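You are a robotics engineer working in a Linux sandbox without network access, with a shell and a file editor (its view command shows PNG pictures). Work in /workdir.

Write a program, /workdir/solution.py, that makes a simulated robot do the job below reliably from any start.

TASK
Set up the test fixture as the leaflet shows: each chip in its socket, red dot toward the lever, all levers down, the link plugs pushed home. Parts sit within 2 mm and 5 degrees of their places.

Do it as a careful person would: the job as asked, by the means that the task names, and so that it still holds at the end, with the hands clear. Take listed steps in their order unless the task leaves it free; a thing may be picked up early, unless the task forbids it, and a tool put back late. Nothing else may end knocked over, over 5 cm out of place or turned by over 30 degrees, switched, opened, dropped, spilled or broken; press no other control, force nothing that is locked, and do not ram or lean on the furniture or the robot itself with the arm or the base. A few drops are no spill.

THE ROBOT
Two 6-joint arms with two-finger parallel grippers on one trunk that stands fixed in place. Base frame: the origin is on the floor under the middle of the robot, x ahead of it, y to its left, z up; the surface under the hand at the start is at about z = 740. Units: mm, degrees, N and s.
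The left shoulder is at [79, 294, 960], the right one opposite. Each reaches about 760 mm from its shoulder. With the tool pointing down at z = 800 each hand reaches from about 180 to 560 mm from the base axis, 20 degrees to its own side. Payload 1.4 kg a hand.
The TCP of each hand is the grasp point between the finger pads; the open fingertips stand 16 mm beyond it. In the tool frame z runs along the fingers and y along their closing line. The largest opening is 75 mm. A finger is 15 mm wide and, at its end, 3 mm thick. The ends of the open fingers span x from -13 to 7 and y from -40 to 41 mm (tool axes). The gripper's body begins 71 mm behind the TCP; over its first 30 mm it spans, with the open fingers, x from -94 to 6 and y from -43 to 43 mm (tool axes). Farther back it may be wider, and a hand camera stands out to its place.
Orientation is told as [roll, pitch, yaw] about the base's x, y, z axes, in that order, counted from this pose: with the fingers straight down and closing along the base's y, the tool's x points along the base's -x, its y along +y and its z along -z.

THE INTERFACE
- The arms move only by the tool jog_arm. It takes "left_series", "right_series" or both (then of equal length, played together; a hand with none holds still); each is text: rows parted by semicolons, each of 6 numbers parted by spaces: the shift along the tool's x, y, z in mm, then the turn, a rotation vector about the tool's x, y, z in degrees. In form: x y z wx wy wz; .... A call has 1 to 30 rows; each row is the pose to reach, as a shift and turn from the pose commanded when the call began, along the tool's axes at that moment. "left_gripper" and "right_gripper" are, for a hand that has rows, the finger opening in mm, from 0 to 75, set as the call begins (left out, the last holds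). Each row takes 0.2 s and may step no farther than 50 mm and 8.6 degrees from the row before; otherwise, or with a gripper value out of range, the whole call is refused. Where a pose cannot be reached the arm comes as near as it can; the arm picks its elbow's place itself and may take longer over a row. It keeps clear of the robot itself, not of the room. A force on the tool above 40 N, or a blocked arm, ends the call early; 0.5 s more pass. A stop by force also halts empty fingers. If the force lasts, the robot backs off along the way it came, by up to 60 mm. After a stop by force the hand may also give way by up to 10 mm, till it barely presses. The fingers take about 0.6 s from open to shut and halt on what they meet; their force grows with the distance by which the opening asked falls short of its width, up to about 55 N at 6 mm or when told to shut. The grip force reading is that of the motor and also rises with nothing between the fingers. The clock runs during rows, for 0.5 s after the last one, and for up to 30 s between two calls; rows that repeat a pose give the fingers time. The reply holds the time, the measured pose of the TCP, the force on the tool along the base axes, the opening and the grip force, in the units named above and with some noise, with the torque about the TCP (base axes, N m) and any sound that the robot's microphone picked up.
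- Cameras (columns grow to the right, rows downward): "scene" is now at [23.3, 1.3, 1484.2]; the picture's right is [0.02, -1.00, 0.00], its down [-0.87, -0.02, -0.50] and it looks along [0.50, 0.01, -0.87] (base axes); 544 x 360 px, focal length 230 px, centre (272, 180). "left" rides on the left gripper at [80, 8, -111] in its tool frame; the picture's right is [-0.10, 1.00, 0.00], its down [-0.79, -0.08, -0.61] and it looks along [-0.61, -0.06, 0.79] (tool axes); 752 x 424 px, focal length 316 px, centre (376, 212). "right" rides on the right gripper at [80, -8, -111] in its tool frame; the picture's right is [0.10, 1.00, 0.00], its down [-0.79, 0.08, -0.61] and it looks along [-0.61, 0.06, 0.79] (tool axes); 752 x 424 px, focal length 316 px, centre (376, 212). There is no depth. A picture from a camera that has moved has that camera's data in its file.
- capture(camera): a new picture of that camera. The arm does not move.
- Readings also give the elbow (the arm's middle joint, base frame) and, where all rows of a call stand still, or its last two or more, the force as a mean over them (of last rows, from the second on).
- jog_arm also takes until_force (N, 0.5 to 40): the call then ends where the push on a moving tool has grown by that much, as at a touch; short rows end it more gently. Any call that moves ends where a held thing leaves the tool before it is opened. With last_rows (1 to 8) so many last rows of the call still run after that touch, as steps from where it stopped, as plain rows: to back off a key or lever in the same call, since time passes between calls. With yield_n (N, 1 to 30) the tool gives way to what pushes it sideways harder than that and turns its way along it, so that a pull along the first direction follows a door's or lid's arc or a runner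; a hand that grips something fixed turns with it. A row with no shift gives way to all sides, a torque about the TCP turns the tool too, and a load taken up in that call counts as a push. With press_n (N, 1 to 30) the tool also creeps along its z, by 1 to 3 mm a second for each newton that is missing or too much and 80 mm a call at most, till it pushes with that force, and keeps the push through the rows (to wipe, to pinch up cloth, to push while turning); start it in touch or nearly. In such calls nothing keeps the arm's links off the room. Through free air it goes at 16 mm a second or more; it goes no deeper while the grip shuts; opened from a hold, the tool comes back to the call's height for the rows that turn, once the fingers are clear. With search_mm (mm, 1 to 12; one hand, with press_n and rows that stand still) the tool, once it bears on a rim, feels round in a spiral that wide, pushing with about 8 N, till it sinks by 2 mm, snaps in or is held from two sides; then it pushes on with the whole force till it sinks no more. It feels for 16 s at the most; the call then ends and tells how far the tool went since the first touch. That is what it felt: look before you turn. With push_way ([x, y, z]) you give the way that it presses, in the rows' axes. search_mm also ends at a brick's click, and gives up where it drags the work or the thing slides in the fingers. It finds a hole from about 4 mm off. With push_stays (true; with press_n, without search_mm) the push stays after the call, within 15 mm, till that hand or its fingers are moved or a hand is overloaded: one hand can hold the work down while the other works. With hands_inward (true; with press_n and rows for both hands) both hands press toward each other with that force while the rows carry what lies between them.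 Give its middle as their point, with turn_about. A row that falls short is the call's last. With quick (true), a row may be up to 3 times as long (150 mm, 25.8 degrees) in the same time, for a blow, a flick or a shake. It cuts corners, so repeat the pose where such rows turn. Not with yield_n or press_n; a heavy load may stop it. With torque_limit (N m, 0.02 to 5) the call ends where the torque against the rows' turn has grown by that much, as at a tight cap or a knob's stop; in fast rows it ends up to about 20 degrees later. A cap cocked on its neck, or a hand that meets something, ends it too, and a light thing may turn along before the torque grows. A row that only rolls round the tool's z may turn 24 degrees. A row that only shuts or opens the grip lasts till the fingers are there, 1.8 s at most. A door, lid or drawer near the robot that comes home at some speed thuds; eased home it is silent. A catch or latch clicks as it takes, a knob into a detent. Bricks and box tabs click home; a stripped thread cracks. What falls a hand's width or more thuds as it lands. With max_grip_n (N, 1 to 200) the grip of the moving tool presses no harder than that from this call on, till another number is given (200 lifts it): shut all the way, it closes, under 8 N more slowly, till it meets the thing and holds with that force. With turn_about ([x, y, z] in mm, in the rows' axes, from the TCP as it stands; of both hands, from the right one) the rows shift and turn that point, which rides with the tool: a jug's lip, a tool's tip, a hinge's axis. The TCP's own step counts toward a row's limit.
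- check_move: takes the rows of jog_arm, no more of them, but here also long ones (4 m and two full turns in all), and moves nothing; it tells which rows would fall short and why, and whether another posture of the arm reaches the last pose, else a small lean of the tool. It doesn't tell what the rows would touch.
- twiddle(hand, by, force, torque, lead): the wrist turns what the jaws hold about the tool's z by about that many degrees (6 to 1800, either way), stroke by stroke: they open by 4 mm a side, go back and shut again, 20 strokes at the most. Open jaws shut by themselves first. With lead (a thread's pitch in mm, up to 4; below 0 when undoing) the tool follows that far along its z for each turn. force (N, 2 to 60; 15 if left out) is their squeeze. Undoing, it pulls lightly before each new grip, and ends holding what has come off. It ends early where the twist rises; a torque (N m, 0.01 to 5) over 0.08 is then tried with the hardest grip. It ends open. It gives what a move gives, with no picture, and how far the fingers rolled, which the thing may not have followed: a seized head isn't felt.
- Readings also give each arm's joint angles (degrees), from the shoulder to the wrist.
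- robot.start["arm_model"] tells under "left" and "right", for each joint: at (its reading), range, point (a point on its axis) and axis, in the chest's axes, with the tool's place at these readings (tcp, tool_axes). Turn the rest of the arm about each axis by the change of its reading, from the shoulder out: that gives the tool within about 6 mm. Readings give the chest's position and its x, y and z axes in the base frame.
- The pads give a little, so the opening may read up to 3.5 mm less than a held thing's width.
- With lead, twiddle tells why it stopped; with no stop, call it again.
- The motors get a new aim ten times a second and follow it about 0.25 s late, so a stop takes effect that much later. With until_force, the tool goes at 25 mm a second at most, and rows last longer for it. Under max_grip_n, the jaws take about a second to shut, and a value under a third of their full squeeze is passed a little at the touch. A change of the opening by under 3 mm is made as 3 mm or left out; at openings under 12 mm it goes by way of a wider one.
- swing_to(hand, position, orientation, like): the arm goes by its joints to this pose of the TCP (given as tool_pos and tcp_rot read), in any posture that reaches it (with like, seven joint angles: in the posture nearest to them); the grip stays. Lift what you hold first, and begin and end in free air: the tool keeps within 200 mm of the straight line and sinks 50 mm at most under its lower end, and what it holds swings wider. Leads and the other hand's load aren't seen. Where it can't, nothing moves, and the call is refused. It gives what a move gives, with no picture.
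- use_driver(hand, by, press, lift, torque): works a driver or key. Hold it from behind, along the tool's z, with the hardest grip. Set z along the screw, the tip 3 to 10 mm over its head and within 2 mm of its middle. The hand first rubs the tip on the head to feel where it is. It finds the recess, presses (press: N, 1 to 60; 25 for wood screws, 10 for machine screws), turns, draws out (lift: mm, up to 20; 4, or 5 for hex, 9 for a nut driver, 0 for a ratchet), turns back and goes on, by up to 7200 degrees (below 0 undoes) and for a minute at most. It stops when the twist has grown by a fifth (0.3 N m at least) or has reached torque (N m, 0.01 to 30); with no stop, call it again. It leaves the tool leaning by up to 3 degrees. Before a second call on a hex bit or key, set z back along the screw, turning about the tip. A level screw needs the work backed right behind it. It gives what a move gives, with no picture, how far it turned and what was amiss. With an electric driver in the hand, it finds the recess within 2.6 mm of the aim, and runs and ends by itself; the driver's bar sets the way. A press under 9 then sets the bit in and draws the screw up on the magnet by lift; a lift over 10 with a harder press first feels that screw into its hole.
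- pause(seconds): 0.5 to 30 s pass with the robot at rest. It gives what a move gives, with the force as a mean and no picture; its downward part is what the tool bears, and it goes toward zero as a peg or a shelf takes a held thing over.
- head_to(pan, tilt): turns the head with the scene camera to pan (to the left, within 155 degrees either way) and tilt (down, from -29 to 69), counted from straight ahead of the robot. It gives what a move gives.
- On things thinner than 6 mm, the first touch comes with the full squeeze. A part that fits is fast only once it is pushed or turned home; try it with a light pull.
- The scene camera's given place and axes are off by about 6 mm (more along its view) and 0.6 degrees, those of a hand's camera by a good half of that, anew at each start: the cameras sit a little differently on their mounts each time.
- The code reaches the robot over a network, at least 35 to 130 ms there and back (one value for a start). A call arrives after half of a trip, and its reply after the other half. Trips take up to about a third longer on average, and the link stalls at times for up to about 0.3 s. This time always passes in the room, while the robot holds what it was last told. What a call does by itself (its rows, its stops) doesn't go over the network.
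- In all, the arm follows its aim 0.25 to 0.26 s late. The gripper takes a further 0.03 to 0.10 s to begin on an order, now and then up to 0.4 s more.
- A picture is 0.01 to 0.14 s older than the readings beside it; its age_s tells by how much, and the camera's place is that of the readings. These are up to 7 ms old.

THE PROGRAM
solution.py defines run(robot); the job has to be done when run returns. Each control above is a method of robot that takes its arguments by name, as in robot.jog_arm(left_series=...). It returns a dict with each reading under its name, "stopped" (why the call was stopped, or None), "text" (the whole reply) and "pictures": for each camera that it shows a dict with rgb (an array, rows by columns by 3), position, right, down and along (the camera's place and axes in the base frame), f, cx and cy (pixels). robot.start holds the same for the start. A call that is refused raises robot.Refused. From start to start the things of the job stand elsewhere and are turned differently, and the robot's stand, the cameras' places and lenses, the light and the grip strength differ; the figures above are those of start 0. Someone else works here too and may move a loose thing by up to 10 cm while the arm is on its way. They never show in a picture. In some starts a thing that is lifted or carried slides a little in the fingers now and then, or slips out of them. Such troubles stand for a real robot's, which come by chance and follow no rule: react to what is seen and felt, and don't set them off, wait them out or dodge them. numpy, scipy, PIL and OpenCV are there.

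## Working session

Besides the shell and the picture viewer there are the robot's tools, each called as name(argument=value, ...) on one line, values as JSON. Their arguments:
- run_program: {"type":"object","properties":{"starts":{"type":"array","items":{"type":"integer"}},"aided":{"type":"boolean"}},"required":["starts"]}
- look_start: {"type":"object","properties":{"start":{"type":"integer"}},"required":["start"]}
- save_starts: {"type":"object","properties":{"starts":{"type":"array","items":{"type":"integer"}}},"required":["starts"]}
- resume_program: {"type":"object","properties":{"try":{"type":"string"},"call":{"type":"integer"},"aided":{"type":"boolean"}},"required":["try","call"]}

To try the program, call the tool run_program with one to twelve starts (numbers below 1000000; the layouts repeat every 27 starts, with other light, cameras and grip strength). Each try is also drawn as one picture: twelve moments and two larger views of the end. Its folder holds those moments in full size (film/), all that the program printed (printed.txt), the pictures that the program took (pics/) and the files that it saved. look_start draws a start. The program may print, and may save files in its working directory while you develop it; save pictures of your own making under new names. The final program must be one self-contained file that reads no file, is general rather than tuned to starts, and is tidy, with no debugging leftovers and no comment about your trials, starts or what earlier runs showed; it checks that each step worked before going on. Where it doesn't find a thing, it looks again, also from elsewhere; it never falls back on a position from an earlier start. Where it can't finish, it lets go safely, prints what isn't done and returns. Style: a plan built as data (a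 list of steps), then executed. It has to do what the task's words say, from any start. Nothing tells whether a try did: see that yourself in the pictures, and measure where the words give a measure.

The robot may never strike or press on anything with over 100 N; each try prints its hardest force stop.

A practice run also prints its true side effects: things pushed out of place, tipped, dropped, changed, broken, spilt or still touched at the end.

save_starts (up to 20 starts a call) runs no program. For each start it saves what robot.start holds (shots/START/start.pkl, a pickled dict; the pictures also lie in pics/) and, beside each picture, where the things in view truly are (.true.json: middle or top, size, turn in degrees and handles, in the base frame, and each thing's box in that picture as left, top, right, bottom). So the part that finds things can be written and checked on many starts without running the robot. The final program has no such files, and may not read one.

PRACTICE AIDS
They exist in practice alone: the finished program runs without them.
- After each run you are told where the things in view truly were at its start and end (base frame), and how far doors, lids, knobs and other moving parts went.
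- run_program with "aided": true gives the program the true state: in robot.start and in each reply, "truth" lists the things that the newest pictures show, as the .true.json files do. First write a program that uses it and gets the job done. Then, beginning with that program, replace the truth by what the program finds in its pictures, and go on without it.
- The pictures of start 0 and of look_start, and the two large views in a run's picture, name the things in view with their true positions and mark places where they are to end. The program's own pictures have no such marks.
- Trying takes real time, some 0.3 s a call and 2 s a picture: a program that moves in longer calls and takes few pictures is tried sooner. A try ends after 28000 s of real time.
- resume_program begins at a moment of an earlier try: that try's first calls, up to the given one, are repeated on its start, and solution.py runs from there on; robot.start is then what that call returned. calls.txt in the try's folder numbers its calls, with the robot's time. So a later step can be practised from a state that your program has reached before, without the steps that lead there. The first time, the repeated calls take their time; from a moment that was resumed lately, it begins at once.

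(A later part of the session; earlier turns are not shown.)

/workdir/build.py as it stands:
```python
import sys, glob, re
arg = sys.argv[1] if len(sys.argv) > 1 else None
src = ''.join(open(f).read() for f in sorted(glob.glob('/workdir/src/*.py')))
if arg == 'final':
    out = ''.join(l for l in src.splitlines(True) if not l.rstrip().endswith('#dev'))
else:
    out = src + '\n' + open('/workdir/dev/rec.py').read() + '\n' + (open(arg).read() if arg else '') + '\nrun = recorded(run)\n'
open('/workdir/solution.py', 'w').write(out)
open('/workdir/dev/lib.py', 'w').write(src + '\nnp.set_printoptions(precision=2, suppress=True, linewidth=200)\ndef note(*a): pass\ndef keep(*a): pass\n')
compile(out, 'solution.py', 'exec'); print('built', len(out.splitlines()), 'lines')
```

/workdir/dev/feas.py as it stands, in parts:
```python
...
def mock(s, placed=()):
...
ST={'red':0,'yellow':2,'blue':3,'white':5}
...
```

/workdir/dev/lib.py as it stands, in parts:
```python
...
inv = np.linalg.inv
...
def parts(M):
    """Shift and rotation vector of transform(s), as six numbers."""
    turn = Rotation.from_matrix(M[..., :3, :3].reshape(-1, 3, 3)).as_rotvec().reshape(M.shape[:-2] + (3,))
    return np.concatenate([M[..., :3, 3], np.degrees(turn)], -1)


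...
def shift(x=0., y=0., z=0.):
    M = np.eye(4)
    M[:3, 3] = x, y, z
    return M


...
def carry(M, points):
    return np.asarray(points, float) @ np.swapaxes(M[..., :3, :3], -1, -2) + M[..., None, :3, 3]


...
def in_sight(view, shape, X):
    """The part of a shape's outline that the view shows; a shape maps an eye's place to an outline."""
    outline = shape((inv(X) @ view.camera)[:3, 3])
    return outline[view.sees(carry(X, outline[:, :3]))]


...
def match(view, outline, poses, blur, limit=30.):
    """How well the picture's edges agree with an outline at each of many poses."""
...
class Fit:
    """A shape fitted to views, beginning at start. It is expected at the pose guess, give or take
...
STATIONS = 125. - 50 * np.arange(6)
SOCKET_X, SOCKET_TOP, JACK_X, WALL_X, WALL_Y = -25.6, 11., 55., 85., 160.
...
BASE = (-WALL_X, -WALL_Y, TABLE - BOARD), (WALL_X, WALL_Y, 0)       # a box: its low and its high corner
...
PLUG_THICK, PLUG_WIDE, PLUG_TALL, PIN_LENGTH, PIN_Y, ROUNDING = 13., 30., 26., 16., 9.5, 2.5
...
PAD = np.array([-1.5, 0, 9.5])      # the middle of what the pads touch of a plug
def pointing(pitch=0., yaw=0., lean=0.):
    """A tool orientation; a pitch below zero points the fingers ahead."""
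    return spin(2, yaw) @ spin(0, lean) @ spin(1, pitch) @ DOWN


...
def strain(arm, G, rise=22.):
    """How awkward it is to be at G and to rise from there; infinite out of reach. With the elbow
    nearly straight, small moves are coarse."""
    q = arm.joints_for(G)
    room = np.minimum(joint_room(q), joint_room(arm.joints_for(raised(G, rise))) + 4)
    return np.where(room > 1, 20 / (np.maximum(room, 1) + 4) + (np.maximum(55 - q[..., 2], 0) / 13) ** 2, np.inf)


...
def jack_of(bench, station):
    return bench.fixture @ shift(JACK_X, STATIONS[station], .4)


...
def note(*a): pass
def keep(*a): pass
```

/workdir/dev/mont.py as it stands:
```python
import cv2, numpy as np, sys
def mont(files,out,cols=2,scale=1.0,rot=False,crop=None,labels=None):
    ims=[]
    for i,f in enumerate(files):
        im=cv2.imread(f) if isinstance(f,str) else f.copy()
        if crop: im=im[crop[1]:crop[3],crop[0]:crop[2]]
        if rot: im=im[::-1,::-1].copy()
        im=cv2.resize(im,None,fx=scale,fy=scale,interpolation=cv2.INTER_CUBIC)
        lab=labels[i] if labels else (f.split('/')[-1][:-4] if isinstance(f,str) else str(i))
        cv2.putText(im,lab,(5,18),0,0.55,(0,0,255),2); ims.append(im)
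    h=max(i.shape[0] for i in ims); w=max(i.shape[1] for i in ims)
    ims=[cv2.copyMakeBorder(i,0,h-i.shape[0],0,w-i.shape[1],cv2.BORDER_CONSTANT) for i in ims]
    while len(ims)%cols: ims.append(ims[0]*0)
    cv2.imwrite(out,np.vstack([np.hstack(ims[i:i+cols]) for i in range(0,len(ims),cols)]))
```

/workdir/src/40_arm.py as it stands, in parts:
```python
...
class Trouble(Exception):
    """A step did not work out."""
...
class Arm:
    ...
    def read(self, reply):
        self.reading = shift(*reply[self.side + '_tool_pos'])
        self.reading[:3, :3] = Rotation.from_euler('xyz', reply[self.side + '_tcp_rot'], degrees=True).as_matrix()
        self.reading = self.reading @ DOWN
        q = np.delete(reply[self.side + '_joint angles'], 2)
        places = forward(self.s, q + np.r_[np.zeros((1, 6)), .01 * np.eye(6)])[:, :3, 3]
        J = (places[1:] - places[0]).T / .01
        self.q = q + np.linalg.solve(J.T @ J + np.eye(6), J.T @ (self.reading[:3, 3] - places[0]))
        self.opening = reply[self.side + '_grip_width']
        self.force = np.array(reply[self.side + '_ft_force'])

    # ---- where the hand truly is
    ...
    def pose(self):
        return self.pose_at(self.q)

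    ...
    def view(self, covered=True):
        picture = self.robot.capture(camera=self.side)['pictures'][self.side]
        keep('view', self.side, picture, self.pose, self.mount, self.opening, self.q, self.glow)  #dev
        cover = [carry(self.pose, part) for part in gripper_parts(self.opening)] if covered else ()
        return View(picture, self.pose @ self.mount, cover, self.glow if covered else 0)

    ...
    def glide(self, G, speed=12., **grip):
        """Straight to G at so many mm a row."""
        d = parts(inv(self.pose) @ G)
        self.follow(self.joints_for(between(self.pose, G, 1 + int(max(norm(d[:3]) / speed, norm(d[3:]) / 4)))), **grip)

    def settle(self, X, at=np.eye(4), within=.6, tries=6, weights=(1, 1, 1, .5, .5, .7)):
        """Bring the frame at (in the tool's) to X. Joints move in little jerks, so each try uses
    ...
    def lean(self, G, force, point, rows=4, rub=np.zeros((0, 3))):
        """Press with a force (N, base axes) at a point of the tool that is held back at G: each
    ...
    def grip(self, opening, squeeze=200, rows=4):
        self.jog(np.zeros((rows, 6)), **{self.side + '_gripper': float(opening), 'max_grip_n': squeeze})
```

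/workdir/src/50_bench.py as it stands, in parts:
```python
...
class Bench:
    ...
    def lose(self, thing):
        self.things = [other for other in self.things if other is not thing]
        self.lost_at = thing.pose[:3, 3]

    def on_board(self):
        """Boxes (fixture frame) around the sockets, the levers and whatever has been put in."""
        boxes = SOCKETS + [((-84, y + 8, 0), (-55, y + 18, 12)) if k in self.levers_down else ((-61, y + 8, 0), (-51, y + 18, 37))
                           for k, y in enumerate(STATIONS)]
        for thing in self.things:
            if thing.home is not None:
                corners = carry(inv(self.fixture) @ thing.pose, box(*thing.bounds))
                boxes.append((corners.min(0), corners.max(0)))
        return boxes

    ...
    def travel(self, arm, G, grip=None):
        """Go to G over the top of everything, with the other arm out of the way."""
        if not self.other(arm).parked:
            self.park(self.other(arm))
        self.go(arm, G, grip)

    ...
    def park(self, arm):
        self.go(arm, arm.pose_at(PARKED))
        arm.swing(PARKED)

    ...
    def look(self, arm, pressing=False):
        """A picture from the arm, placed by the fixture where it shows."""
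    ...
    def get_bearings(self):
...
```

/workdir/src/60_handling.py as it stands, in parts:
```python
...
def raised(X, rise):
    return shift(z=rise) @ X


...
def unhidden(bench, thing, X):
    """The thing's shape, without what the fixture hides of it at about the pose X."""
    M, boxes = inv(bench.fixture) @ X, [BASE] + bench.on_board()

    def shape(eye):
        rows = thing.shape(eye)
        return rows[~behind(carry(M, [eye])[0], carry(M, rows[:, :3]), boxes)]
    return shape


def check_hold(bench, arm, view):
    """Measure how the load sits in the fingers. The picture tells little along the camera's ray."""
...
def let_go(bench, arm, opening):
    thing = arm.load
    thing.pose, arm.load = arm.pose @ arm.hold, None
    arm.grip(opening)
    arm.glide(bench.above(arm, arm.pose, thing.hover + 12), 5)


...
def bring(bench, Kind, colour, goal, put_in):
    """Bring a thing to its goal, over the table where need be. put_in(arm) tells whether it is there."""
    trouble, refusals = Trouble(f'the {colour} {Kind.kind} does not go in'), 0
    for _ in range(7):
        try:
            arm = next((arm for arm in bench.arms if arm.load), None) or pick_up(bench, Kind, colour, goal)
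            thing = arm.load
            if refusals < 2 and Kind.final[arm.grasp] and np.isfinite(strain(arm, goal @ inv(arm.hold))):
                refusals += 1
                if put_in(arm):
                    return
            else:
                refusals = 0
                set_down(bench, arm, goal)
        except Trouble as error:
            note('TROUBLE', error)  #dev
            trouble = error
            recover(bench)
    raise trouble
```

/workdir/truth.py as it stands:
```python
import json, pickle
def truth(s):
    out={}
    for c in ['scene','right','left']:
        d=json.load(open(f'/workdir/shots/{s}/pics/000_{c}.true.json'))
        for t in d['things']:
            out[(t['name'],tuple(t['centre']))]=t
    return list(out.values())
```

```bash
cd /workdir && ls runs | tail -12; for r in runs/021*; do echo $r; grep -h "hover\|rubbed\|relaxed\|push\|home\|TROUBLE" $r/out.txt | sed 's/  */ /g; s/\[ /[/g' | cut -c1-130 | head -48; done
```

```text
017_start4
018_start27
018_start4
019_start27
019_start31
019_start35
019_start38
020_start35
021_start27
021_start35
021_start38
021_start40
runs/021_start27
[68] hover 2 (0, 0) 4 [-0.93 -0.19 1.73] (array([-7.45, 6.54, 2. ]), 1)
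[70] rubbed [-0.27 0.48 -5.72] [4.5 1. 0.1] (array([-5.45, 6.54, -5. ]), 0)
[71] relaxed [0.87 -0.17 -4.77]
[75] hover 2 (3, 0) 4 [0.58 0.42 3.31] (array([-4.45, 7.54, 4. ]), 0)
[77] rubbed [-1.7 1.26 -6.86] [3.5 1.6 2.1] (array([-5.45, 6.54, -6. ]), 1)
[78] relaxed [-0.9 0.87 -6.34]
[82] hover 2 (-3, 0) 4 [-1.54 -0.28 5.54] (array([-7.45, 6.54, 6. ]), 0)
[84] rubbed [-4.43 -0.47 -1.2 ] [2. 0.8 3.2] (array([-9.45, 5.54, 0. ]), 0)
[86] rubbed [-3.35 1.62 -1.11] [3.8 0.5 2.7] (array([-7.45, 7.54, 0. ]), 0)
[87] relaxed [-1.98 -0.14 0.13]
[91] hover 2 (0, 2) 4 [-2.43 2.13 0.2 ] (array([-8.45, 9.54, 1. ]), 1)
[93] rubbed [-2.83 6.21 -1.51] [2.5 1.3 3.6] (array([-7.45, 10.54, 0. ]), 0)
[95] rubbed [-1.58 3.5 -4.2 ] [3.4 1.9 1.5] (array([-5.45, 6.54, -3. ]), 0)
[96] relaxed [-0.54 2.58 -3.17]
[100] hover 2 (2, -2) 6 [1.38 -2.53 4.48] (array([-5.45, 6.54, 6. ]), 0)
[102] rubbed [-1.73 0.34 -11.81] [4.3 0.9 0. ] (array([-5.45, 6.54, -9. ]), 1)
[103] relaxed [0.26 -1.01 -10.68]
[107] hover 2 (-2, -2) 6 [-3.01 -3.21 3.05] (array([-7.45, 3.54, 3. ]), 0)
[109] rubbed [-4.28 -2.37 -2.17] [0.7 -0.1 3.4] (array([-7.45, 3.54, 0. ]), 1)
[111] rubbed [-2.59 0.95 -8.03] [6.1 1.8 1.6] (array([-5.45, 6.54, -7. ]), 1)
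[112] relaxed [-0.93 -0.4 -6.39]
[116] hover 2 (0, 0) 6 [-1.39 -1.01 2.63] (array([-5.45, 5.54, 3. ]), 1)
[118] rubbed [-2.62 0.51 -11.74] [4.5 0.8 2.6] (array([-5.45, 6.54, -10. ]), 0)
[119] relaxed [-1.03 -0.61 -10.1 ]
[125] hover 5 (0, 0) 4 [0.19 -1.5 0. ] (array([-3.95, 5.53, 0. ]), 1)
[127] rubbed [-1.34 2.4 -5.9 ] [8.9 0.9 -2.9] (array([-3.95, 6.53, -5. ]), 1)
[128] relaxed [-0.27 2. -4.96]
[132] hover 5 (3, 0) 4 [0.14 -1.7 -0.65] (array([-3.95, 5.53, 0. ]), 1)
[134] rubbed [-1.26 2.54 -7.17] [4.1 0. 0.4] (array([-3.95, 6.53, -6. ]), 0)
[135] relaxed [-0.64 1.71 -6.37]
[139] hover 5 (-3, 0) 4 [-2.75 -1.96 3.7 ] (array([-6.95, 4.53, 4. ]), 1)
[141] rubbed [-3.39 -0.42 -1.34] [2.2 -0.3 2.4] (array([-6.95, 6.53, 0. ]), 1)
[143] rubbed [-3.61 0.81 -7.14] [10.9 0.1 -4.1] (array([-4.95, 6.53, -6. ]), 5)
[144] relaxed [-2.7 -0.11 -6.51]
[148] hover 5 (0, 2) 4 [-4.62 0.14 -5.44] (array([-5.95, 6.53, -6. ]), 6)
[150] rubbed [-5. 0.66 -7.06] [2.8 -1.5 0.1] (array([-5.95, 7.53, -6. ]), 6)
[151] relaxed [-4.22 -0.27 -6.44]
[155] hover 5 (2, -2) 6 [-4.12 0.2 -6.43] (array([-5.95, 6.53, -6. ]), 7)
[157] rubbed [-5.54 2.54 -9.06] [1.2 -0.4 4.2] (array([-5.95, 6.53, -6. ]), 7)
[158] relaxed [-3.96 0.95 -7.43]
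[162] hover 5 (-2, -2) 6 [-2.45 -3.68 2.04] (array([-3.95, 3.53, 3. ]), 9)
[164] rubbed [-5.59 -3.06 -2.99] [-0.1 -1.5 6.2] (array([-5.95, 2.53, 0. ]), 8)
[166] rubbed [-3.35 -0.29 -3.13] [2.7 0. 2.7] (array([-5.95, 5.53, 0. ]), 2)
[167] relaxed [-1.69 -2.09 -1.38]
[171] hover 5 (0, 0) 6 [-0.33 -1.3 -0.06] (array([-4.95, 5.53, 0. ]), 1)
[173] rubbed [-3.25 2.49 -9.36] [8.1 1. -2.4] (array([-4.95, 6.53, -8. ]), 3)
[174] relaxed [-2.01 2.3 -8.03]
[177] TROUBLE the right arm was stopped: stopped in row 16 (right hand): the held thing left the tool; the commanded pose is now t
runs/021_start35
[53] TROUBLE the red plug is not where it was
[80] hover 0 (0, 0) 4 [-2.94 0.94 -0.08] (array([-12.9 , 7.52, 0. ]), 0)
[82] rubbed [0.06 1. -5.1 ] [8.1 -1.4 -2.3] (array([-8.9 , 6.52, -5. ]), 1)
[84] rubbed [0.11 1.44 -5.86] [9.7 -2.1 -3.2] (array([-8.9 , 7.52, -5. ]), 1)
[85] relaxed [0.9 1.23 -5.31]
[89] hover 0 (3, 0) 4 [-0.62 1.12 -0.87] (array([-8.9 , 7.52, 0. ]), 0)
[91] rubbed [-1.66 1.11 -6.89] [4.2 -0.8 0.2] (array([-8.9 , 7.52, -6. ]), 1)
[92] relaxed [-0.61 0.89 -6.12]
[96] hover 0 (-3, 0) 4 [-4.33 0.57 0.58] (array([-12.9 , 7.52, 1. ]), 0)
[98] rubbed [-3.47 1.48 -1.51] [3. -2.1 2.4] (array([-12.9 , 7.52, 0. ]), 1)
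[100] rubbed [-1.28 1.06 -3.83] [8. -1.7 -1.7] (array([-9.9 , 7.52, -2. ]), 2)
[101] relaxed [0.02 1.19 -2.84]
[105] hover 0 (0, 2) 4 [-0.6 1.13 3.19] (array([-9.9 , 8.52, 4. ]), 1)
[107] rubbed [-1. 0.86 -5.77] [6.5 -1.9 -2.8] (array([-8.9 , 7.52, -5. ]), 1)
[108] relaxed [-0.19 0.2 -5.19]
[112] hover 0 (2, -2) 6 [-0.63 -1.37 0.6 ] (array([-9.9 , 5.52, 1. ]), 0)
[114] rubbed [-1.43 0.44 -11.22] [9.3 -3.5 -1.5] (array([-8.9 , 6.52, -9. ]), 0)
[115] relaxed [0.33 1.1 -9.94]
[119] hover 0 (-2, -2) 6 [-2.84 -1.78 1.43] (array([-11.9 , 5.52, 2. ]), 0)
[121] rubbed [-2.99 0.25 -2.57] [2.7 -1.4 4.1] (array([-11.9 , 5.52, 0. ]), 1)
[123] rubbed [-2.49 0.05 -10.76] [13.6 -2.8 -4.6] (array([-9.9 , 7.52, -9. ]), 3)
[124] relaxed [-0.86 -0.07 -10.06]
[128] hover 0 (0, 0) 6 [-1.02 0.59 1.36] (array([-9.9 , 7.52, 2. ]), 2)
[130] rubbed [-1.84 0.3 -8.11] [9.4 -2.7 -1.8] (array([-9.9 , 7.52, -6. ]), 2)
[131] relaxed [-0.12 1.27 -6.72]
[137] hover 2 (0, 0) 4 [-1.61 0.42 2. ] (array([-10.55, 7.52, 3. ]), 2)
[139] rubbed [-0.9 0.26 -6.49] [5.4 -1.7 -0.3] (array([-9.55, 6.52, -5. ]), 2)
[140] relaxed [0.25 0.84 -5.72]
[144] hover 2 (3, 0) 4 [1.29 0.39 1.33] (array([-8.55, 6.52, 2. ]), 2)
[146] rubbed [-0.32 1.58 -6.64] [2.5 -3.2 1.4] (array([-9.55, 6.52, -6. ]), 2)
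[147] relaxed [0.05 0.64 -6.49]
[151] hover 2 (-3, 0) 4 [-3.66 1.07 1.9 ] (array([-12.55, 8.52, 3. ]), 2)
[153] rubbed [-2.35 0.21 -1.88] [3.4 -1.7 1.3] (array([-11.55, 6.52, -1. ]), 3)
[155] rubbed [-1.29 0.4 -6.13] [9.9 -5.1 -4.1] (array([-9.55, 7.52, -5. ]), 4)
[156] relaxed [-0.03 0.46 -5.69]
[160] hover 2 (0, 2) 4 [-1.42 2.84 0.82] (array([-10.55, 9.52, 2. ]), 2)
[162] rubbed [-0.26 1.72 -6.63] [4.4 -2.4 0.1] (array([-9.55, 7.52, -5. ]), 3)
[163] relaxed [0.46 1.46 -5.77]
[167] hover 2 (2, -2) 6 [0.11 -0.1 0.26] (array([-8.55, 6.52, 1. ]), 2)
[169] rubbed [-1.35 0.55 -11.69] [5.8 -2.8 1.9] (array([-9.55, 6.52, -10. ]), 2)
[170] relaxed [0.39 0.89 -10.3 ]
[174] hover 2 (-2, -2) 6 [-2.5 -1.4 2.05] (array([-11.55, 5.52, 3. ]), 2)
[176] rubbed [-1.57 -0.16 -7.31] [6.7 -2.5 -0.2] (array([-9.55, 7.52, -5. ]), 3)
[177] relaxed [-0.19 0.18 -5.83]
[181] hover 2 (0, 0) 6 [-1.75 1.07 0.93] (array([-10.55, 8.52, 2. ]), 2)
[183] rubbed [-1.64 0.38 -9.72] [5.9 -3.2 -0.4] (array([-9.55, 6.52, -7. ]), 2)
[184] relaxed [0.13 0.7 -8.21]
[192] rubbed [-2.67 -0.91 -6.87] [7.7 -1.8 -1.6] (array([-9.9 , 7.52, -6. ]), 2)
runs/021_start38
[66] hover 5 (0, 0) 4 [-2.82 -0.22 1.89] (array([-11.63, 3.43, 0. ]), 1)
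[68] rubbed [-2.97 2.03 -7.68] [7.9 -0.6 -3.1] (array([-9.63, 3.43, -9. ]), 0)
[69] relaxed [-1.74 1.54 -6.72]
[73] hover 5 (3, 0) 4 [1.79 0.34 4.17] (array([-7.63, 4.43, 3. ]), 1)
[75] rubbed [-1.91 1.75 -9.19] [8.3 -0.4 -3.2] (array([-9.63, 3.43, -10. ]), 0)
[76] relaxed [-0.98 1.11 -8.56]
[80] hover 5 (-3, 0) 4 [-5.14 -0.13 2.77] (array([-13.63, 3.43, 1. ]), 1)
[82] rubbed [-3.58 2.54 -5.13] [8.1 -0.1 -3.2] (array([-10.63, 3.43, -6. ]), 3)
[84] rubbed [-4.34 2.85 -7.38] [12.3 -0.8 -6. ] (array([-10.63, 3.43, -9. ]), 3)
[85] relaxed [-3.17 2.41 -7.2 ]
[89] hover 5 (0, 2) 4 [-4.44 2.39 -5.73] (array([-10.63, 3.43, -9. ]), 4)
[91] rubbed [-4.95 2.76 -7.67] [7. -1. -1.] (array([-10.63, 3.43, -9. ]), 4)
[92] relaxed [-3.85 2.33 -7.1 ]
[96] hover 5 (2, -2) 6 [-3.71 0.26 -6.32] (array([-10.63, 3.43, -8. ]), 5)
[98] rubbed [-4.69 2.91 -9.24] [5.9 0.4 0.9] (array([-10.63, 3.43, -8. ]), 4)
[99] relaxed [-3.47 2.73 -7.78]
[103] hover 5 (-2, -2) 6 [-3.76 0.19 -6.15] (array([-10.63, 3.43, -8. ]), 4)
[105] rubbed [-4.83 2.74 -8.47] [8.4 -0.2 -1.4] (array([-10.63, 3.43, -8. ]), 4)
[106] relaxed [-3.35 1.79 -7.4 ]
[110] hover 5 (0, 0) 6 [-4.68 0.32 -3.89] (array([-11.63, 3.43, -6. ]), 6)
[112] rubbed [-5.78 0.68 -6.97] [3.3 -0.8 3.4] (array([-11.63, 3.43, -7. ]), 6)
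[113] relaxed [-4.74 0.45 -5.82]
[116] TROUBLE the right arm has not followed
[124] hover 5 (0, 0) 4 [-5.83 0.58 2.02] (array([-6.63, 3.43, -5. ]), 9)
[126] rubbed [-5.46 2.71 0.64] [-4.5 -0.7 7.1] (array([-6.63, 3.43, -5. ]), 10)
[128] rubbed [-4.04 2.33 -0.1 ] [1.6 -1.4 3.8] (array([-6.63, 3.43, -5. ]), 11)
[129] relaxed [-3.35 1.78 1.06]
[133] hover 5 (3, 0) 4 [3.31 -0.2 4.01] (array([2.37, 3.43, 0. ]), 4)
[135] rubbed [5.42 2.25 2.38] [3.3 0.7 1.8] (array([2.37, 3.43, 0. ]), 11)
[137] rubbed [0.42 2.03 -3.64] [3.8 0.7 0.9] (array([-3.63, 3.43, -4. ]), 18)
[138] relaxed [1.36 1.37 -2.79]
[142] hover 5 (-3, 0) 4 [-4.51 -0.3 2.43] (array([-9.63, 3.43, 0. ]), 18)
[144] rubbed [-2.45 2.61 0.02] [2.8 -0.2 1.2] (array([-8.63, 3.43, -2. ]), 26)
[146] rubbed [-6.42 2.03 -3.77] [4.2 -1.2 0.8] (array([-16.63, 2.43, -5. ]), 42)
[147] relaxed [-5.69 1.82 -3. ]
[151] hover 5 (0, 2) 4 [-3.42 0.66 2.89] (array([-13.63, 6.43, 0. ]), 42)
[153] rubbed [-4.5 3.48 -5.41] [3. -0.7 1.8] (array([-15.63, 6.43, -7. ]), 49)
[154] relaxed [-3.67 3.69 -4.75]
[158] hover 5 (2, -2) 6 [-1.54 -3.28 0.32] (array([-13.63, 1.43, -4. ]), 49)
[160] rubbed [-3.77 -0.95 -4.91] [2.4 0.7 3.3] (array([-14.63, 1.43, -7. ]), 52)
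[162] rubbed [-5.58 -0.16 -7.75] [2.7 -0.9 4.1] (array([-17.63, 1.43, -9. ]), 59)
[163] relaxed [-4.42 -0.83 -6.31]
[167] hover 5 (-2, -2) 6 [-3.04 -2.95 0.68] (array([-16.63, 1.43, -2. ]), 58)
[169] rubbed [-10.43 -1.06 -7.84] [3. -0.6 4.5] (array([-22.63, 0.43, -10. ]), 60)
[170] relaxed [-9.38 -1.11 -6.86]
[174] hover 5 (0, 0) 6 [-3.96 -1.4 -1.43] (array([-17.63, 3.43, -4. ]), 60)
[176] rubbed [-8.19 1.11 -8.6 ] [1.6 0.1 4.6] (array([-20.63, 3.43, -10. ]), 62)
[177] relaxed [-6.74 0.3 -7.03]
runs/021_start40
[66] hover 5 (0, 0) 4 [-0.5 -0.19 2.85] (array([1.63, -5.07, 2. ]), 0)
[68] rubbed [-0.84 0.43 -4.6 ] [5.5 -1.4 -3.4] (array([2.63, -4.07, -5. ]), 0)
[70] rubbed [-3.12 0.82 -7.99] [11.9 -1.3 -6. ] (array([1.63, -4.07, -9. ]), 3)
[71] relaxed [-2.31 0.15 -7.62]
[75] hover 5 (3, 0) 4 [1.66 2.75 3.72] (array([6.63, -1.07, 3. ]), 8)
[77] rubbed [1.1 4.75 -0.76] [1.9 0.2 3.8] (array([6.63, -2.07, 0. ]), 8)
[79] rubbed [2.03 4.24 -0.51] [3. -0.5 1.9] (array([6.63, -3.07, 0. ]), 6)
[80] relaxed [2.94 3.38 0.88]
[84] hover 5 (-3, 0) 4 [-5.18 0.99 4.18] (array([-0.37, -3.07, 4. ]), 5)
[86] rubbed [-4.65 2.54 -3.57] [9.1 -0.5 -2.8] (array([0.63, -4.07, -4. ]), 5)
[88] rubbed [-5.29 3.14 -5.83] [11.7 -1.5 -4.9] (array([0.63, -4.07, -7. ]), 6)
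[89] relaxed [-4.45 2.56 -5.43]
[93] hover 5 (0, 2) 4 [-4.06 0.72 1.27] (array([1.63, -3.07, 0. ]), 7)
[95] rubbed [-6.53 0.54 -5.23] [3.3 -1.9 -0.1] (array([0.63, -4.07, -5. ]), 7)
[96] relaxed [-5.88 -0.28 -4.16]
[100] hover 5 (2, -2) 6 [-1.74 -2.16 -0.45] (array([3.63, -4.07, 1. ]), 7)
[102] rubbed [-6.3 0.32 -8.99] [4.2 -0.1 1.4] (array([0.63, -4.07, -6. ]), 6)
[103] relaxed [-5.29 0.25 -7.12]
[107] hover 5 (-2, -2) 6 [-5.13 -0.76 1.32] (array([1.63, -5.07, 2. ]), 8)
[109] rubbed [-8.51 2.63 -7.16] [4.8 -0.3 1.1] (array([0.63, -4.07, -5. ]), 8)
[110] relaxed [-7.29 2.83 -5.17]
[114] hover 5 (0, 0) 6 [-2.89 -0.75 3.51] (array([4.63, -5.07, 3. ]), 9)
[116] rubbed [-4.06 0.74 -1.62] [1. -0.3 5.1] (array([4.63, -5.07, 0. ]), 8)
[118] rubbed [-5.93 1.66 -3.97] [5. -0.3 1.9] (array([1.63, -4.07, -3. ]), 4)
[119] relaxed [-4.59 0.96 -1.79]
[125] hover 3 (0, 0) 4 [-2.08 -1.61 0.54] (array([1.33, -5.07, 0. ]), 4)
[127] rubbed [-3.63 0.88 -5.86] [3.3 -0.5 -0.2] (array([1.33, -4.07, -6. ]), 4)
[128] relaxed [-2.45 -0.62 -4.7 ]
[132] hover 3 (3, 0) 4 [-0.19 -0.85 0.8 ] (array([5.33, -5.07, 0. ]), 7)
[134] rubbed [1.35 0.73 -0.54] [2.5 -0.5 3.8] (array([7.33, -4.07, 0. ]), 7)
[136] rubbed [1.23 2.62 -0.48] [2.1 0.2 2.9] (array([6.33, -2.07, 0. ]), 6)
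[137] relaxed [2.23 2.17 0.95]
[141] hover 3 (-3, 0) 4 [-2.8 -0.8 1.86] (array([1.33, -2.07, 2. ]), 5)
[143] rubbed [-5.23 0.98 -5.47] [7.1 -0.5 -1.6] (array([0.33, -4.07, -4. ]), 5)
[144] relaxed [-4. -0.14 -4.6 ]
[148] hover 3 (0, 2) 4 [-1.81 1.7 0.51] (array([3.33, -4.07, 0. ]), 6)
[150] rubbed [-3.39 2.27 -1.05] [0.1 -0.8 3.2] (array([2.33, -4.07, 0. ]), 6)
[152] rubbed [-5.7 2.62 -6.73] [4. -0.4 0.3] (array([0.33, -4.07, -6. ]), 5)
[153] relaxed [-4.55 2.21 -5.64]
[157] hover 3 (2, -2) 6 [-3.45 0.23 -5.42] (array([1.33, -4.07, -6. ]), 5)
[159] rubbed [-5.45 3. -9.3 ] [3.8 1.4 2.2] (array([1.33, -4.07, -7. ]), 5)
[160] relaxed [-4.16 3.11 -7.71]
[164] hover 3 (-2, -2) 6 [-4.56 3.39 -5.67] (array([0.33, -4.07, -7. ]), 6)
[166] rubbed [-5.76 3.57 -8.56] [7.2 0.6 -1.1] (array([0.33, -4.07, -7. ]), 6)
[167] relaxed [-4.46 3.57 -7.07]
[171] hover 3 (0, 0) 6 [-4.84 3.21 -5.39] (array([0.33, -4.07, -7. ]), 5)
[173] rubbed [-6.06 3.3 -8.79] [4.3 0.3 2.1] (array([0.33, -4.07, -7. ]), 6)
[174] relaxed [-4.66 2.5 -7.11]
```

```bash
cd /workdir && cat dev/feas.py dev/layout.py dev/viz.py
```

```text
import sys, pickle; sys.path.insert(0,'/workdir/dev'); sys.path.insert(0,'/workdir')
from lib import *
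from layout import fixture_of
from truth import truth
class R: pass
def mock(s, placed=()):
    r=R(); r.start=pickle.load(open(f'/workdir/shots/{s}/start.pkl','rb'))
    b=Bench(r); b.fixture=fixture_of(s); b.levers_down=set(range(6))
    for a in b.arms: a.q=PARKED.copy(); a.hub=b.fixture
    P=carry(inv(b.fixture),b.ground.places)
    b.ground.bare=(P[...,0]>-225)&(P[...,0]<330)&(abs(P[...,1])<620)&~((abs(P[...,0])<WALL_X)&(abs(P[...,1])<WALL_Y))
    T=truth(s); h=[t for t in T if 'holder' in t['name']]
    H=level(*h[0]['centre'],h[0]['yaw']) if h else b.fixture@level(-20,-283,0,-90)
    Q=carry(inv(H),b.ground.places); b.ground.bare&=~((abs(Q[...,0])<30)&(abs(Q[...,1])<85))
    Q=P-[-55,290,0]; b.ground.bare&=~((abs(Q[...,0])<90)&(abs(Q[...,1])<90))
    for k in range(6):
        c=Chip('white',seat_of(b,k)); c.home=k; b.things.append(c)
    for t in T:
        if 'link' in t['name']:
            X=level(*t['centre'][:2],746.5,t['yaw'])@shift(0,-8,0)@spin(2,-90)
            b.things.append(Plug(t['name'].split()[0],X@LYING))
    return b
ST={'red':0,'yellow':2,'blue':3,'white':5}
if __name__=='__main__':
  for s in map(int,sys.argv[1:]) if sys.argv[1:] else range(27):
    b=mock(s); line=f'{s:2d} '
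    for c,k in ST.items():
        p=b.loose(Plug,c)
        if not p: line+=f'{c[0]} ? | '; continue
        p=p[0]; out=[]
        for others in (0,1):
            keep_=list(b.things)
            if others:
                b.things=[t for t in b.things if t.home is not None or t is p]
                for c2,k2 in ST.items():
                    if c2!=c: q=Plug(c2,jack_of(b,k2)); q.home=k2; b.things.append(q)
            ro=Routes(b,p,jack_of(b,k)); cost,arm,g=ro.choose(); out.append((cost,arm,g)); b.things=keep_
        (c0,a0,g0),(c1,a1,g1)=out
        line+=f'{c[0]} {c0:5.1f} {a0.side[0] if a0 else "-"}{g0 if g0 is not None else "":>3} /{c1:5.1f} | '
    w=[]
    for k in ST.values():
        g=Plug.grasps[Plug.final][0]; J=jack_of(b,k)
        for arm in b.arms:
            if np.isfinite(strain(arm,J@g)):
                arm.q=arm.joints_for(raised(J,36)@g); wa=b.other(arm); pt=raised(J,12)[:3,3]
                w.append('%s%.0f:%.1f'%(arm.side[0],strain(arm,J@g),b.vantage(wa,pt,240,28,wa.bearing(pt)-heading(b.fixture)-65*wa.s,arm)[0])); arm.q=PARKED.copy()
    print(line,' '.join(w),flush=True)
import sys; sys.path.insert(0,'/workdir/dev'); sys.path.insert(0,'/workdir')
from lib import *
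from truth import truth
NUM='one two three four five six'.split()
def fixture_of(s):
    L=[t for t in truth(s) if 'lever' in t['name']]
    if not L: return None
    ax=np.array(L[0]['axis']); yaw=np.degrees(np.arctan2(ax[0],-ax[1])); R=spin(2,yaw)[:3,:3]
    c=np.mean([np.array(t['pivot'])-R@[-56,138.5-50*NUM.index(t['name'].split()[1]),7.5] for t in L],0)
    return level(c[0],c[1],773.6,yaw)
if __name__=='__main__':
    from mont import mont
    ims=[]; k=.3
    for s in range(27):
        im=np.full((270,440,3),255,np.uint8); px=lambda P:np.c_[220-P[:,1]*k,275-P[:,0]*k].astype(np.int32)
        def box(M,a,b,col,fill=False,off=0):
            P=px(carry(M,[(-a,-b+off,0),(a,-b+off,0),(a,b+off,0),(-a,b+off,0)])); cv2.fillPoly(im,[P],col) if fill else cv2.polylines(im,[P],True,col,1)
        for y in (300,-300): cv2.circle(im,tuple(px(np.array([[60,y]]))[0].tolist()),int(560*k),(220,220,220),1)
        F=fixture_of(s)
        if F is not None: box(F,84,160,(0,140,0))
        for t in truth(s):
            if 'size' not in t: continue
            M=level(*t['centre'],t['yaw']); a,b,c=np.array(t['size'])/2
            if 'link' in t['name']:
                col={'red':(0,0,255),'yellow':(0,200,230),'blue':(255,0,0),'white':(120,120,120)}[t['name'].split()[0]]
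                box(M,15,13,col,True,-8); box(M,9.5,8,col,False,13)
            elif 'chip rest'==t['name']: box(M,a,b,(0,0,0))
            elif 'holder' in t['name']: box(M,a,b,(150,100,150)); 
            elif 'chip' not in t['name']: box(M,a,b,(200,200,0)); print(s,t['name'],t['centre'],t['yaw'],None if F is None else (inv(F)@M)[:2,3])
        ims.append(im)
    mont(ims,'v/a.png',4)
import sys, pickle, glob; sys.path.insert(0,'/workdir/dev'); sys.path.insert(0,'/workdir')
from lib import *
from mont import mont
def log(run):
    d=sorted(glob.glob(f'/workdir/runs/{run}') or glob.glob(f'/workdir/runs/{run}*'))[-1]; return pickle.load(open(d+'/log.pkl','rb'))
def views(run):
    out=[]
    for l in log(run):
        if l[1]=='view':
            n,_,side,pic,G,mount,w,q=l[:8]
            v=View(pic,G@mount,[carry(G,p) for p in gripper_parts(w)] if side!='scene' else (),l[8] if len(l)>8 else .8); v.mount=mount; v.n,v.side,v.tool,v.w,v.q=n,side,G,w,q; out.append(v)
    return out
def draw(v,items=(),s=2,cover=False,crop=None,rot=True):
    im=v.rgb[...,::-1].astype(np.uint8)
    if cover: im=im.copy(); im[v.open==0,2]=140
    im=cv2.resize(im,None,fx=s,fy=s,interpolation=cv2.INTER_CUBIC)
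    for k,(shape,X) in enumerate(items):
        for u in v.pixels(carry(X,in_sight(v,shape,X)[:,:3])):
            cv2.circle(im,tuple(np.rint(((u+.5)*s-.5)*16).astype(int).clip(-1e6,1e6).astype(int).tolist()),16,[(0,0,255),(0,255,0),(255,0,255),(0,255,255)][k%4],-1,cv2.LINE_AA,4)
    if crop is not None:
        c=v.pixels(np.array([crop[0]]))[0]*s; im=cv2.getRectSubPix(im,(int(crop[1]*s),int(crop[2]*s)),tuple(c.tolist()))
    return im[::-1,::-1].copy() if rot else im
def top(v,X,hx,hy,k=6):
    g=np.stack(np.meshgrid(np.arange(-hx,hx,1/k),np.arange(hy,-hy,-1/k)),-1); P=carry(X,np.c_[g.reshape(-1,2),np.zeros(g.size//2)])
    return cv2.remap(v.rgb[...,::-1].astype(np.uint8),v.pixels(P).reshape(g.shape).astype(np.float32),None,cv2.INTER_CUBIC)
```

```bash
cd /workdir && cat > /tmp/pf.py <<'E'
import sys; sys.path.insert(0,'/workdir/dev')
from feas import *
for s in range(27):
    b=mock(s); line='%2d '%s
    for c,k in ST.items():
        J=jack_of(b,k); o=[]
        for pitch in (-15,-20,-25,-30,-35,-40,-45):
            G=J@shift(z=19)@pointing(pitch)@shift(*-PAD)
            for arm in b.arms:
                o.append((float(strain(arm,G))+abs(pitch+20)/6,pitch,arm.side[0],float(strain(arm,G))))
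        o=min(o); line+='%s %d %.1f | '%(o[2],o[1],o[3])
    print(line)
E
python3 /tmp/pf.py; python3 - <<'E'
import pickle,glob
for r in sorted(glob.glob('/workdir/runs/021*'))+sorted(glob.glob('/workdir/runs/020*')):
    for l in pickle.load(open(r+'/log.pkl','rb')):
        if l[1]=='call' and 'heard' in l[4]['text']:
            t=l[4]['text']; i=t.index('heard'); print(r[-11:],l[0],repr(t[i-20:i+60]), [k for k in l[4] if 'sound' in k or 'heard' in k])
E
```

```text
 0 l -25 0.6 | r -25 0.8 | r -20 0.7 | r -20 0.4 | 
 1 l -20 0.4 | l -25 0.6 | l -30 1.0 | r -20 0.7 | 
 2 r -25 0.8 | r -20 0.5 | r -20 0.4 | r -20 0.4 | 
 3 l -25 0.6 | r -25 0.8 | r -20 0.7 | r -20 0.4 | 
 4 l -25 0.6 | r -25 0.8 | r -20 0.7 | r -20 0.4 | 
 5 l -25 0.6 | r -25 0.8 | r -20 0.7 | r -20 0.4 | 
 6 l -20 0.4 | l -25 0.6 | l -30 1.0 | r -20 0.7 | 
 7 l -20 0.5 | l -30 1.0 | r -25 0.8 | r -20 0.5 | 
 8 l -20 0.4 | l -25 0.6 | l -30 1.0 | r -20 0.7 | 
 9 l -25 0.6 | r -25 0.8 | r -20 0.7 | r -20 0.4 | 
10 l -20 0.5 | l -30 1.0 | r -25 0.8 | r -20 0.5 | 
11 l -30 1.0 | r -20 0.7 | r -20 0.5 | r -20 0.4 | 
12 l -20 0.5 | l -30 1.0 | r -25 0.8 | r -20 0.5 | 
13 l -30 1.0 | r -20 0.7 | r -20 0.5 | r -20 0.4 | 
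14 l -20 0.5 | l -30 1.0 | r -25 0.8 | r -20 0.5 | 
15 l -30 1.0 | r -20 0.7 | r -20 0.5 | r -20 0.4 | 
16 l -20 0.5 | l -30 1.0 | r -25 0.8 | r -20 0.5 | 
17 l -30 1.0 | r -20 0.7 | r -20 0.5 | r -20 0.4 | 
18 l -20 0.4 | l -25 0.6 | l -30 1.0 | r -20 0.7 | 
19 r -25 0.8 | r -20 0.5 | r -20 0.4 | r -20 0.4 | 
20 l -30 1.0 | r -20 0.7 | r -20 0.5 | r -20 0.4 | 
21 l -20 0.5 | l -30 1.0 | r -25 0.8 | r -20 0.5 | 
22 l -25 0.6 | r -25 0.8 | r -20 0.7 | r -20 0.4 | 
23 l -20 0.4 | l -25 0.6 | l -30 1.0 | r -20 0.7 | 
24 l -20 0.4 | l -20 0.4 | l -20 0.5 | l -30 1.0 | 
25 l -20 0.5 | l -20 0.3 | l -20 0.3 | l -20 0.4 | 
26 l -20 0.5 | l -30 1.0 | r -25 0.8 | r -20 0.5 | 
021_start35 197 ' tilt: [-0.1, 55.9]\nheard: snap' ['heard']
021_start35 474 ' tilt: [-0.1, 55.9]\nheard: snap\nstops so far: 2' ['heard']
021_start35 534 ' tilt: [-0.1, 55.9]\nheard: pop\nstops so far: 3' ['heard']
```

```bash
cd /workdir && cat > src/80_plugs.py <<'E'
# ---------------------------------------------------------------- plugs
# A hand that holds a plug upright has its camera level with the board and the jack out of sight,
# so the pins feel for their holes. The wrist is too weak at that tilt to push the plug home.

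PIN_TIPS = shift(z=-PIN_LENGTH)


def jack_of(bench, station):
    return bench.fixture @ shift(JACK_X, STATIONS[station], .4)


def pins_depth(arm, jack):
    """How far the tips of the held plug's pins are below the board's top."""
    return -(inv(jack) @ arm.pose @ arm.hold @ PIN_TIPS)[2, 3]


def bear_down(arm, X, force, rub=np.zeros((0, 3))):
    """Press on the held plug, whose pins' tips are at X."""
    arm.lean(X @ inv(arm.hold @ PIN_TIPS), np.array([0, 0, -force]), carry(arm.hold, [(0, 0, -8)])[0], 4, rub @ X[:3, :3].T)


def spiral(first, last):
    radii = np.arange(first, last, .15)
    return radii[:, None] * np.c_[np.cos(6 * radii), .7 * np.sin(6 * radii), 0 * radii]


def plug_gap(bench, view, plug):
    """How far a plug that stands in its jack is from home; brings its pose up to date."""
    jack = jack_of(bench, plug.home)
    shape, poses = unhidden(bench, plug, raised(jack, 3)), jack @ pose(np.arange(0, 16, .5)[:, None] * [0, 0, 1])
    X = poses[match(view, in_sight(view, shape, raised(jack, 3)), poses, 1.5).argmax()]
    fit = Fit([view], unhidden(bench, plug, X), X, (.4, 1, 4, 1.5, 3, 1.5), X @ PIN_TIPS, reaches=(6, 4, 3, 2))
    note('  gap', fit.share, fit.count, parts(inv(jack) @ fit.pose), view.placed)  #dev
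    if fit.share < .55 or fit.count < 20:
        return None
    plug.pose = fit.pose
    return (inv(jack) @ fit.pose)[2, 3]


def push_home(bench, plug):
    """Take a plug that stands in its jack with a steep hand, and bear on it harder and harder till it snaps."""
    jack, unseen = jack_of(bench, plug.home), 0
    options = [(arm, jack @ shift(z=17) @ pointing(pitch) @ shift(*-PAD), abs(pitch + 20) / 6) for arm in bench.arms for pitch in range(-20, -41, -5)]
    arm, G, _ = min(options, key=lambda option: strain(*option[:2]) + option[2] + option[0].parked)
    for strongest in (28, 32, 36, 36, 36):
        try:
            bench.travel(arm, raised(G, 28 + 15 * unseen), 42)
            gap = plug_gap(bench, bench.look(arm), plug)
            if gap is None:
                unseen += 1
                if unseen > 1:
                    return False
                continue
            if gap < 1:
                return True
            arm.glide(raised(G, gap), 5)
            plug_gap(bench, bench.look(arm), plug)  #dev
            arm.settle(raised(G, gap), within=1, tries=3)
            arm.grip(0, 200, 6)
            for force in range(12, strongest + 1, 4):
                arm.lean(G, np.array([0, 0, -force]), PAD, 2)
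                note('  push', force, parts(inv(jack) @ arm.pose @ inv(G) @ jack), arm.force, arm.heard, arm.opening)  #dev
                if 'snap' in arm.heard:
                    break
            arm.lean(arm.pose, np.zeros(3), PAD, 4)
        except Trouble as error:
            note('TROUBLE', error)  #dev
        arm.grip(42)
        arm.glide(raised(arm.pose, 28), 6)
    raise Trouble(f'the {plug.colour} plug does not go home')


def insert_plug(bench, arm, station):
    """Rub the pins over the board in a widening spiral till they sink into their holes, let go and push."""
    plug, jack = arm.load, jack_of(bench, station)
    aim = jack @ shift(1.5)
    bench.travel(arm, raised(aim, 16) @ inv(arm.hold @ PIN_TIPS))
    check_hold(bench, arm, bench.look(arm))
    arm.glide(raised(aim, 3) @ inv(arm.hold @ PIN_TIPS), 5)
    check_hold(bench, arm, bench.look(arm))
    note('  hover', parts(inv(jack) @ arm.pose @ arm.hold @ PIN_TIPS))  #dev
    for radius in (1, 2.8, 4.6, 6.4):
        bear_down(arm, aim, 6, spiral(radius, radius + 1.8))
        note('  rubbed', parts(inv(jack) @ arm.pose @ arm.hold @ PIN_TIPS), arm.force)  #dev
        if pins_depth(arm, jack) > 4.2:
            bear_down(arm, raised(jack, -8), 8)
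            break
    arm.lean(arm.pose, np.zeros(3), PAD, 3)
    note('  relaxed', parts(inv(jack) @ arm.pose @ arm.hold @ PIN_TIPS), arm.force)  #dev
    if pins_depth(arm, jack) < 4.5:
        arm.glide(raised(arm.pose, 18), 4)
        return False
    let_go(bench, arm, 42)
    plug.pose, plug.home = raised(jack, 7), station
    if not push_home(bench, plug):
        bench.lose(plug)
        raise Trouble(f'the {plug.colour} plug does not stand in its jack')
    return True


def put_plug(bench, station, colour):
    bring(bench, Plug, colour, jack_of(bench, station), lambda arm: insert_plug(bench, arm, station))


E
python3 - <<'E'
import re
def sub(f,a,b):
    s=open(f).read(); assert s.count(a)==1,(f,a,s.count(a)); open(f,'w').write(s.replace(a,b))
sub('/workdir/src/40_arm.py',"        self.force = np.array(reply[self.side + '_ft_force'])\n","        self.force = np.array(reply[self.side + '_ft_force'])  #dev\n        self.heard = str(reply.get('heard'))\n")
sub('/workdir/src/50_bench.py',"def on_board(self):","def on_board(self, but=None):")
sub('/workdir/src/50_bench.py',"""            if thing.home is not None:
                corners""","""            if thing is not but and thing.home is not None:
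                corners""")
sub('/workdir/src/60_handling.py',"[BASE] + bench.on_board()\n","[BASE] + bench.on_board(thing)\n")
sub('/workdir/src/60_handling.py',"for _ in range(7):","for _ in range(10):")
E
cat > exp/p3.py <<'E'
def run(robot):
    b = Bench(robot); b.get_bearings(); keep('fixture', b.fixture)
    for k, c in ((2, 'yellow'), (3, 'blue'), (5, 'white'), (0, 'red')):
        try:
            note('STEP', c); put_plug(b, k, c)
        except Trouble as t: print(c, t)
    for arm in b.arms: b.park(arm)
E
python3 build.py exp/p3.py
```

```text
built 1697 lines
```

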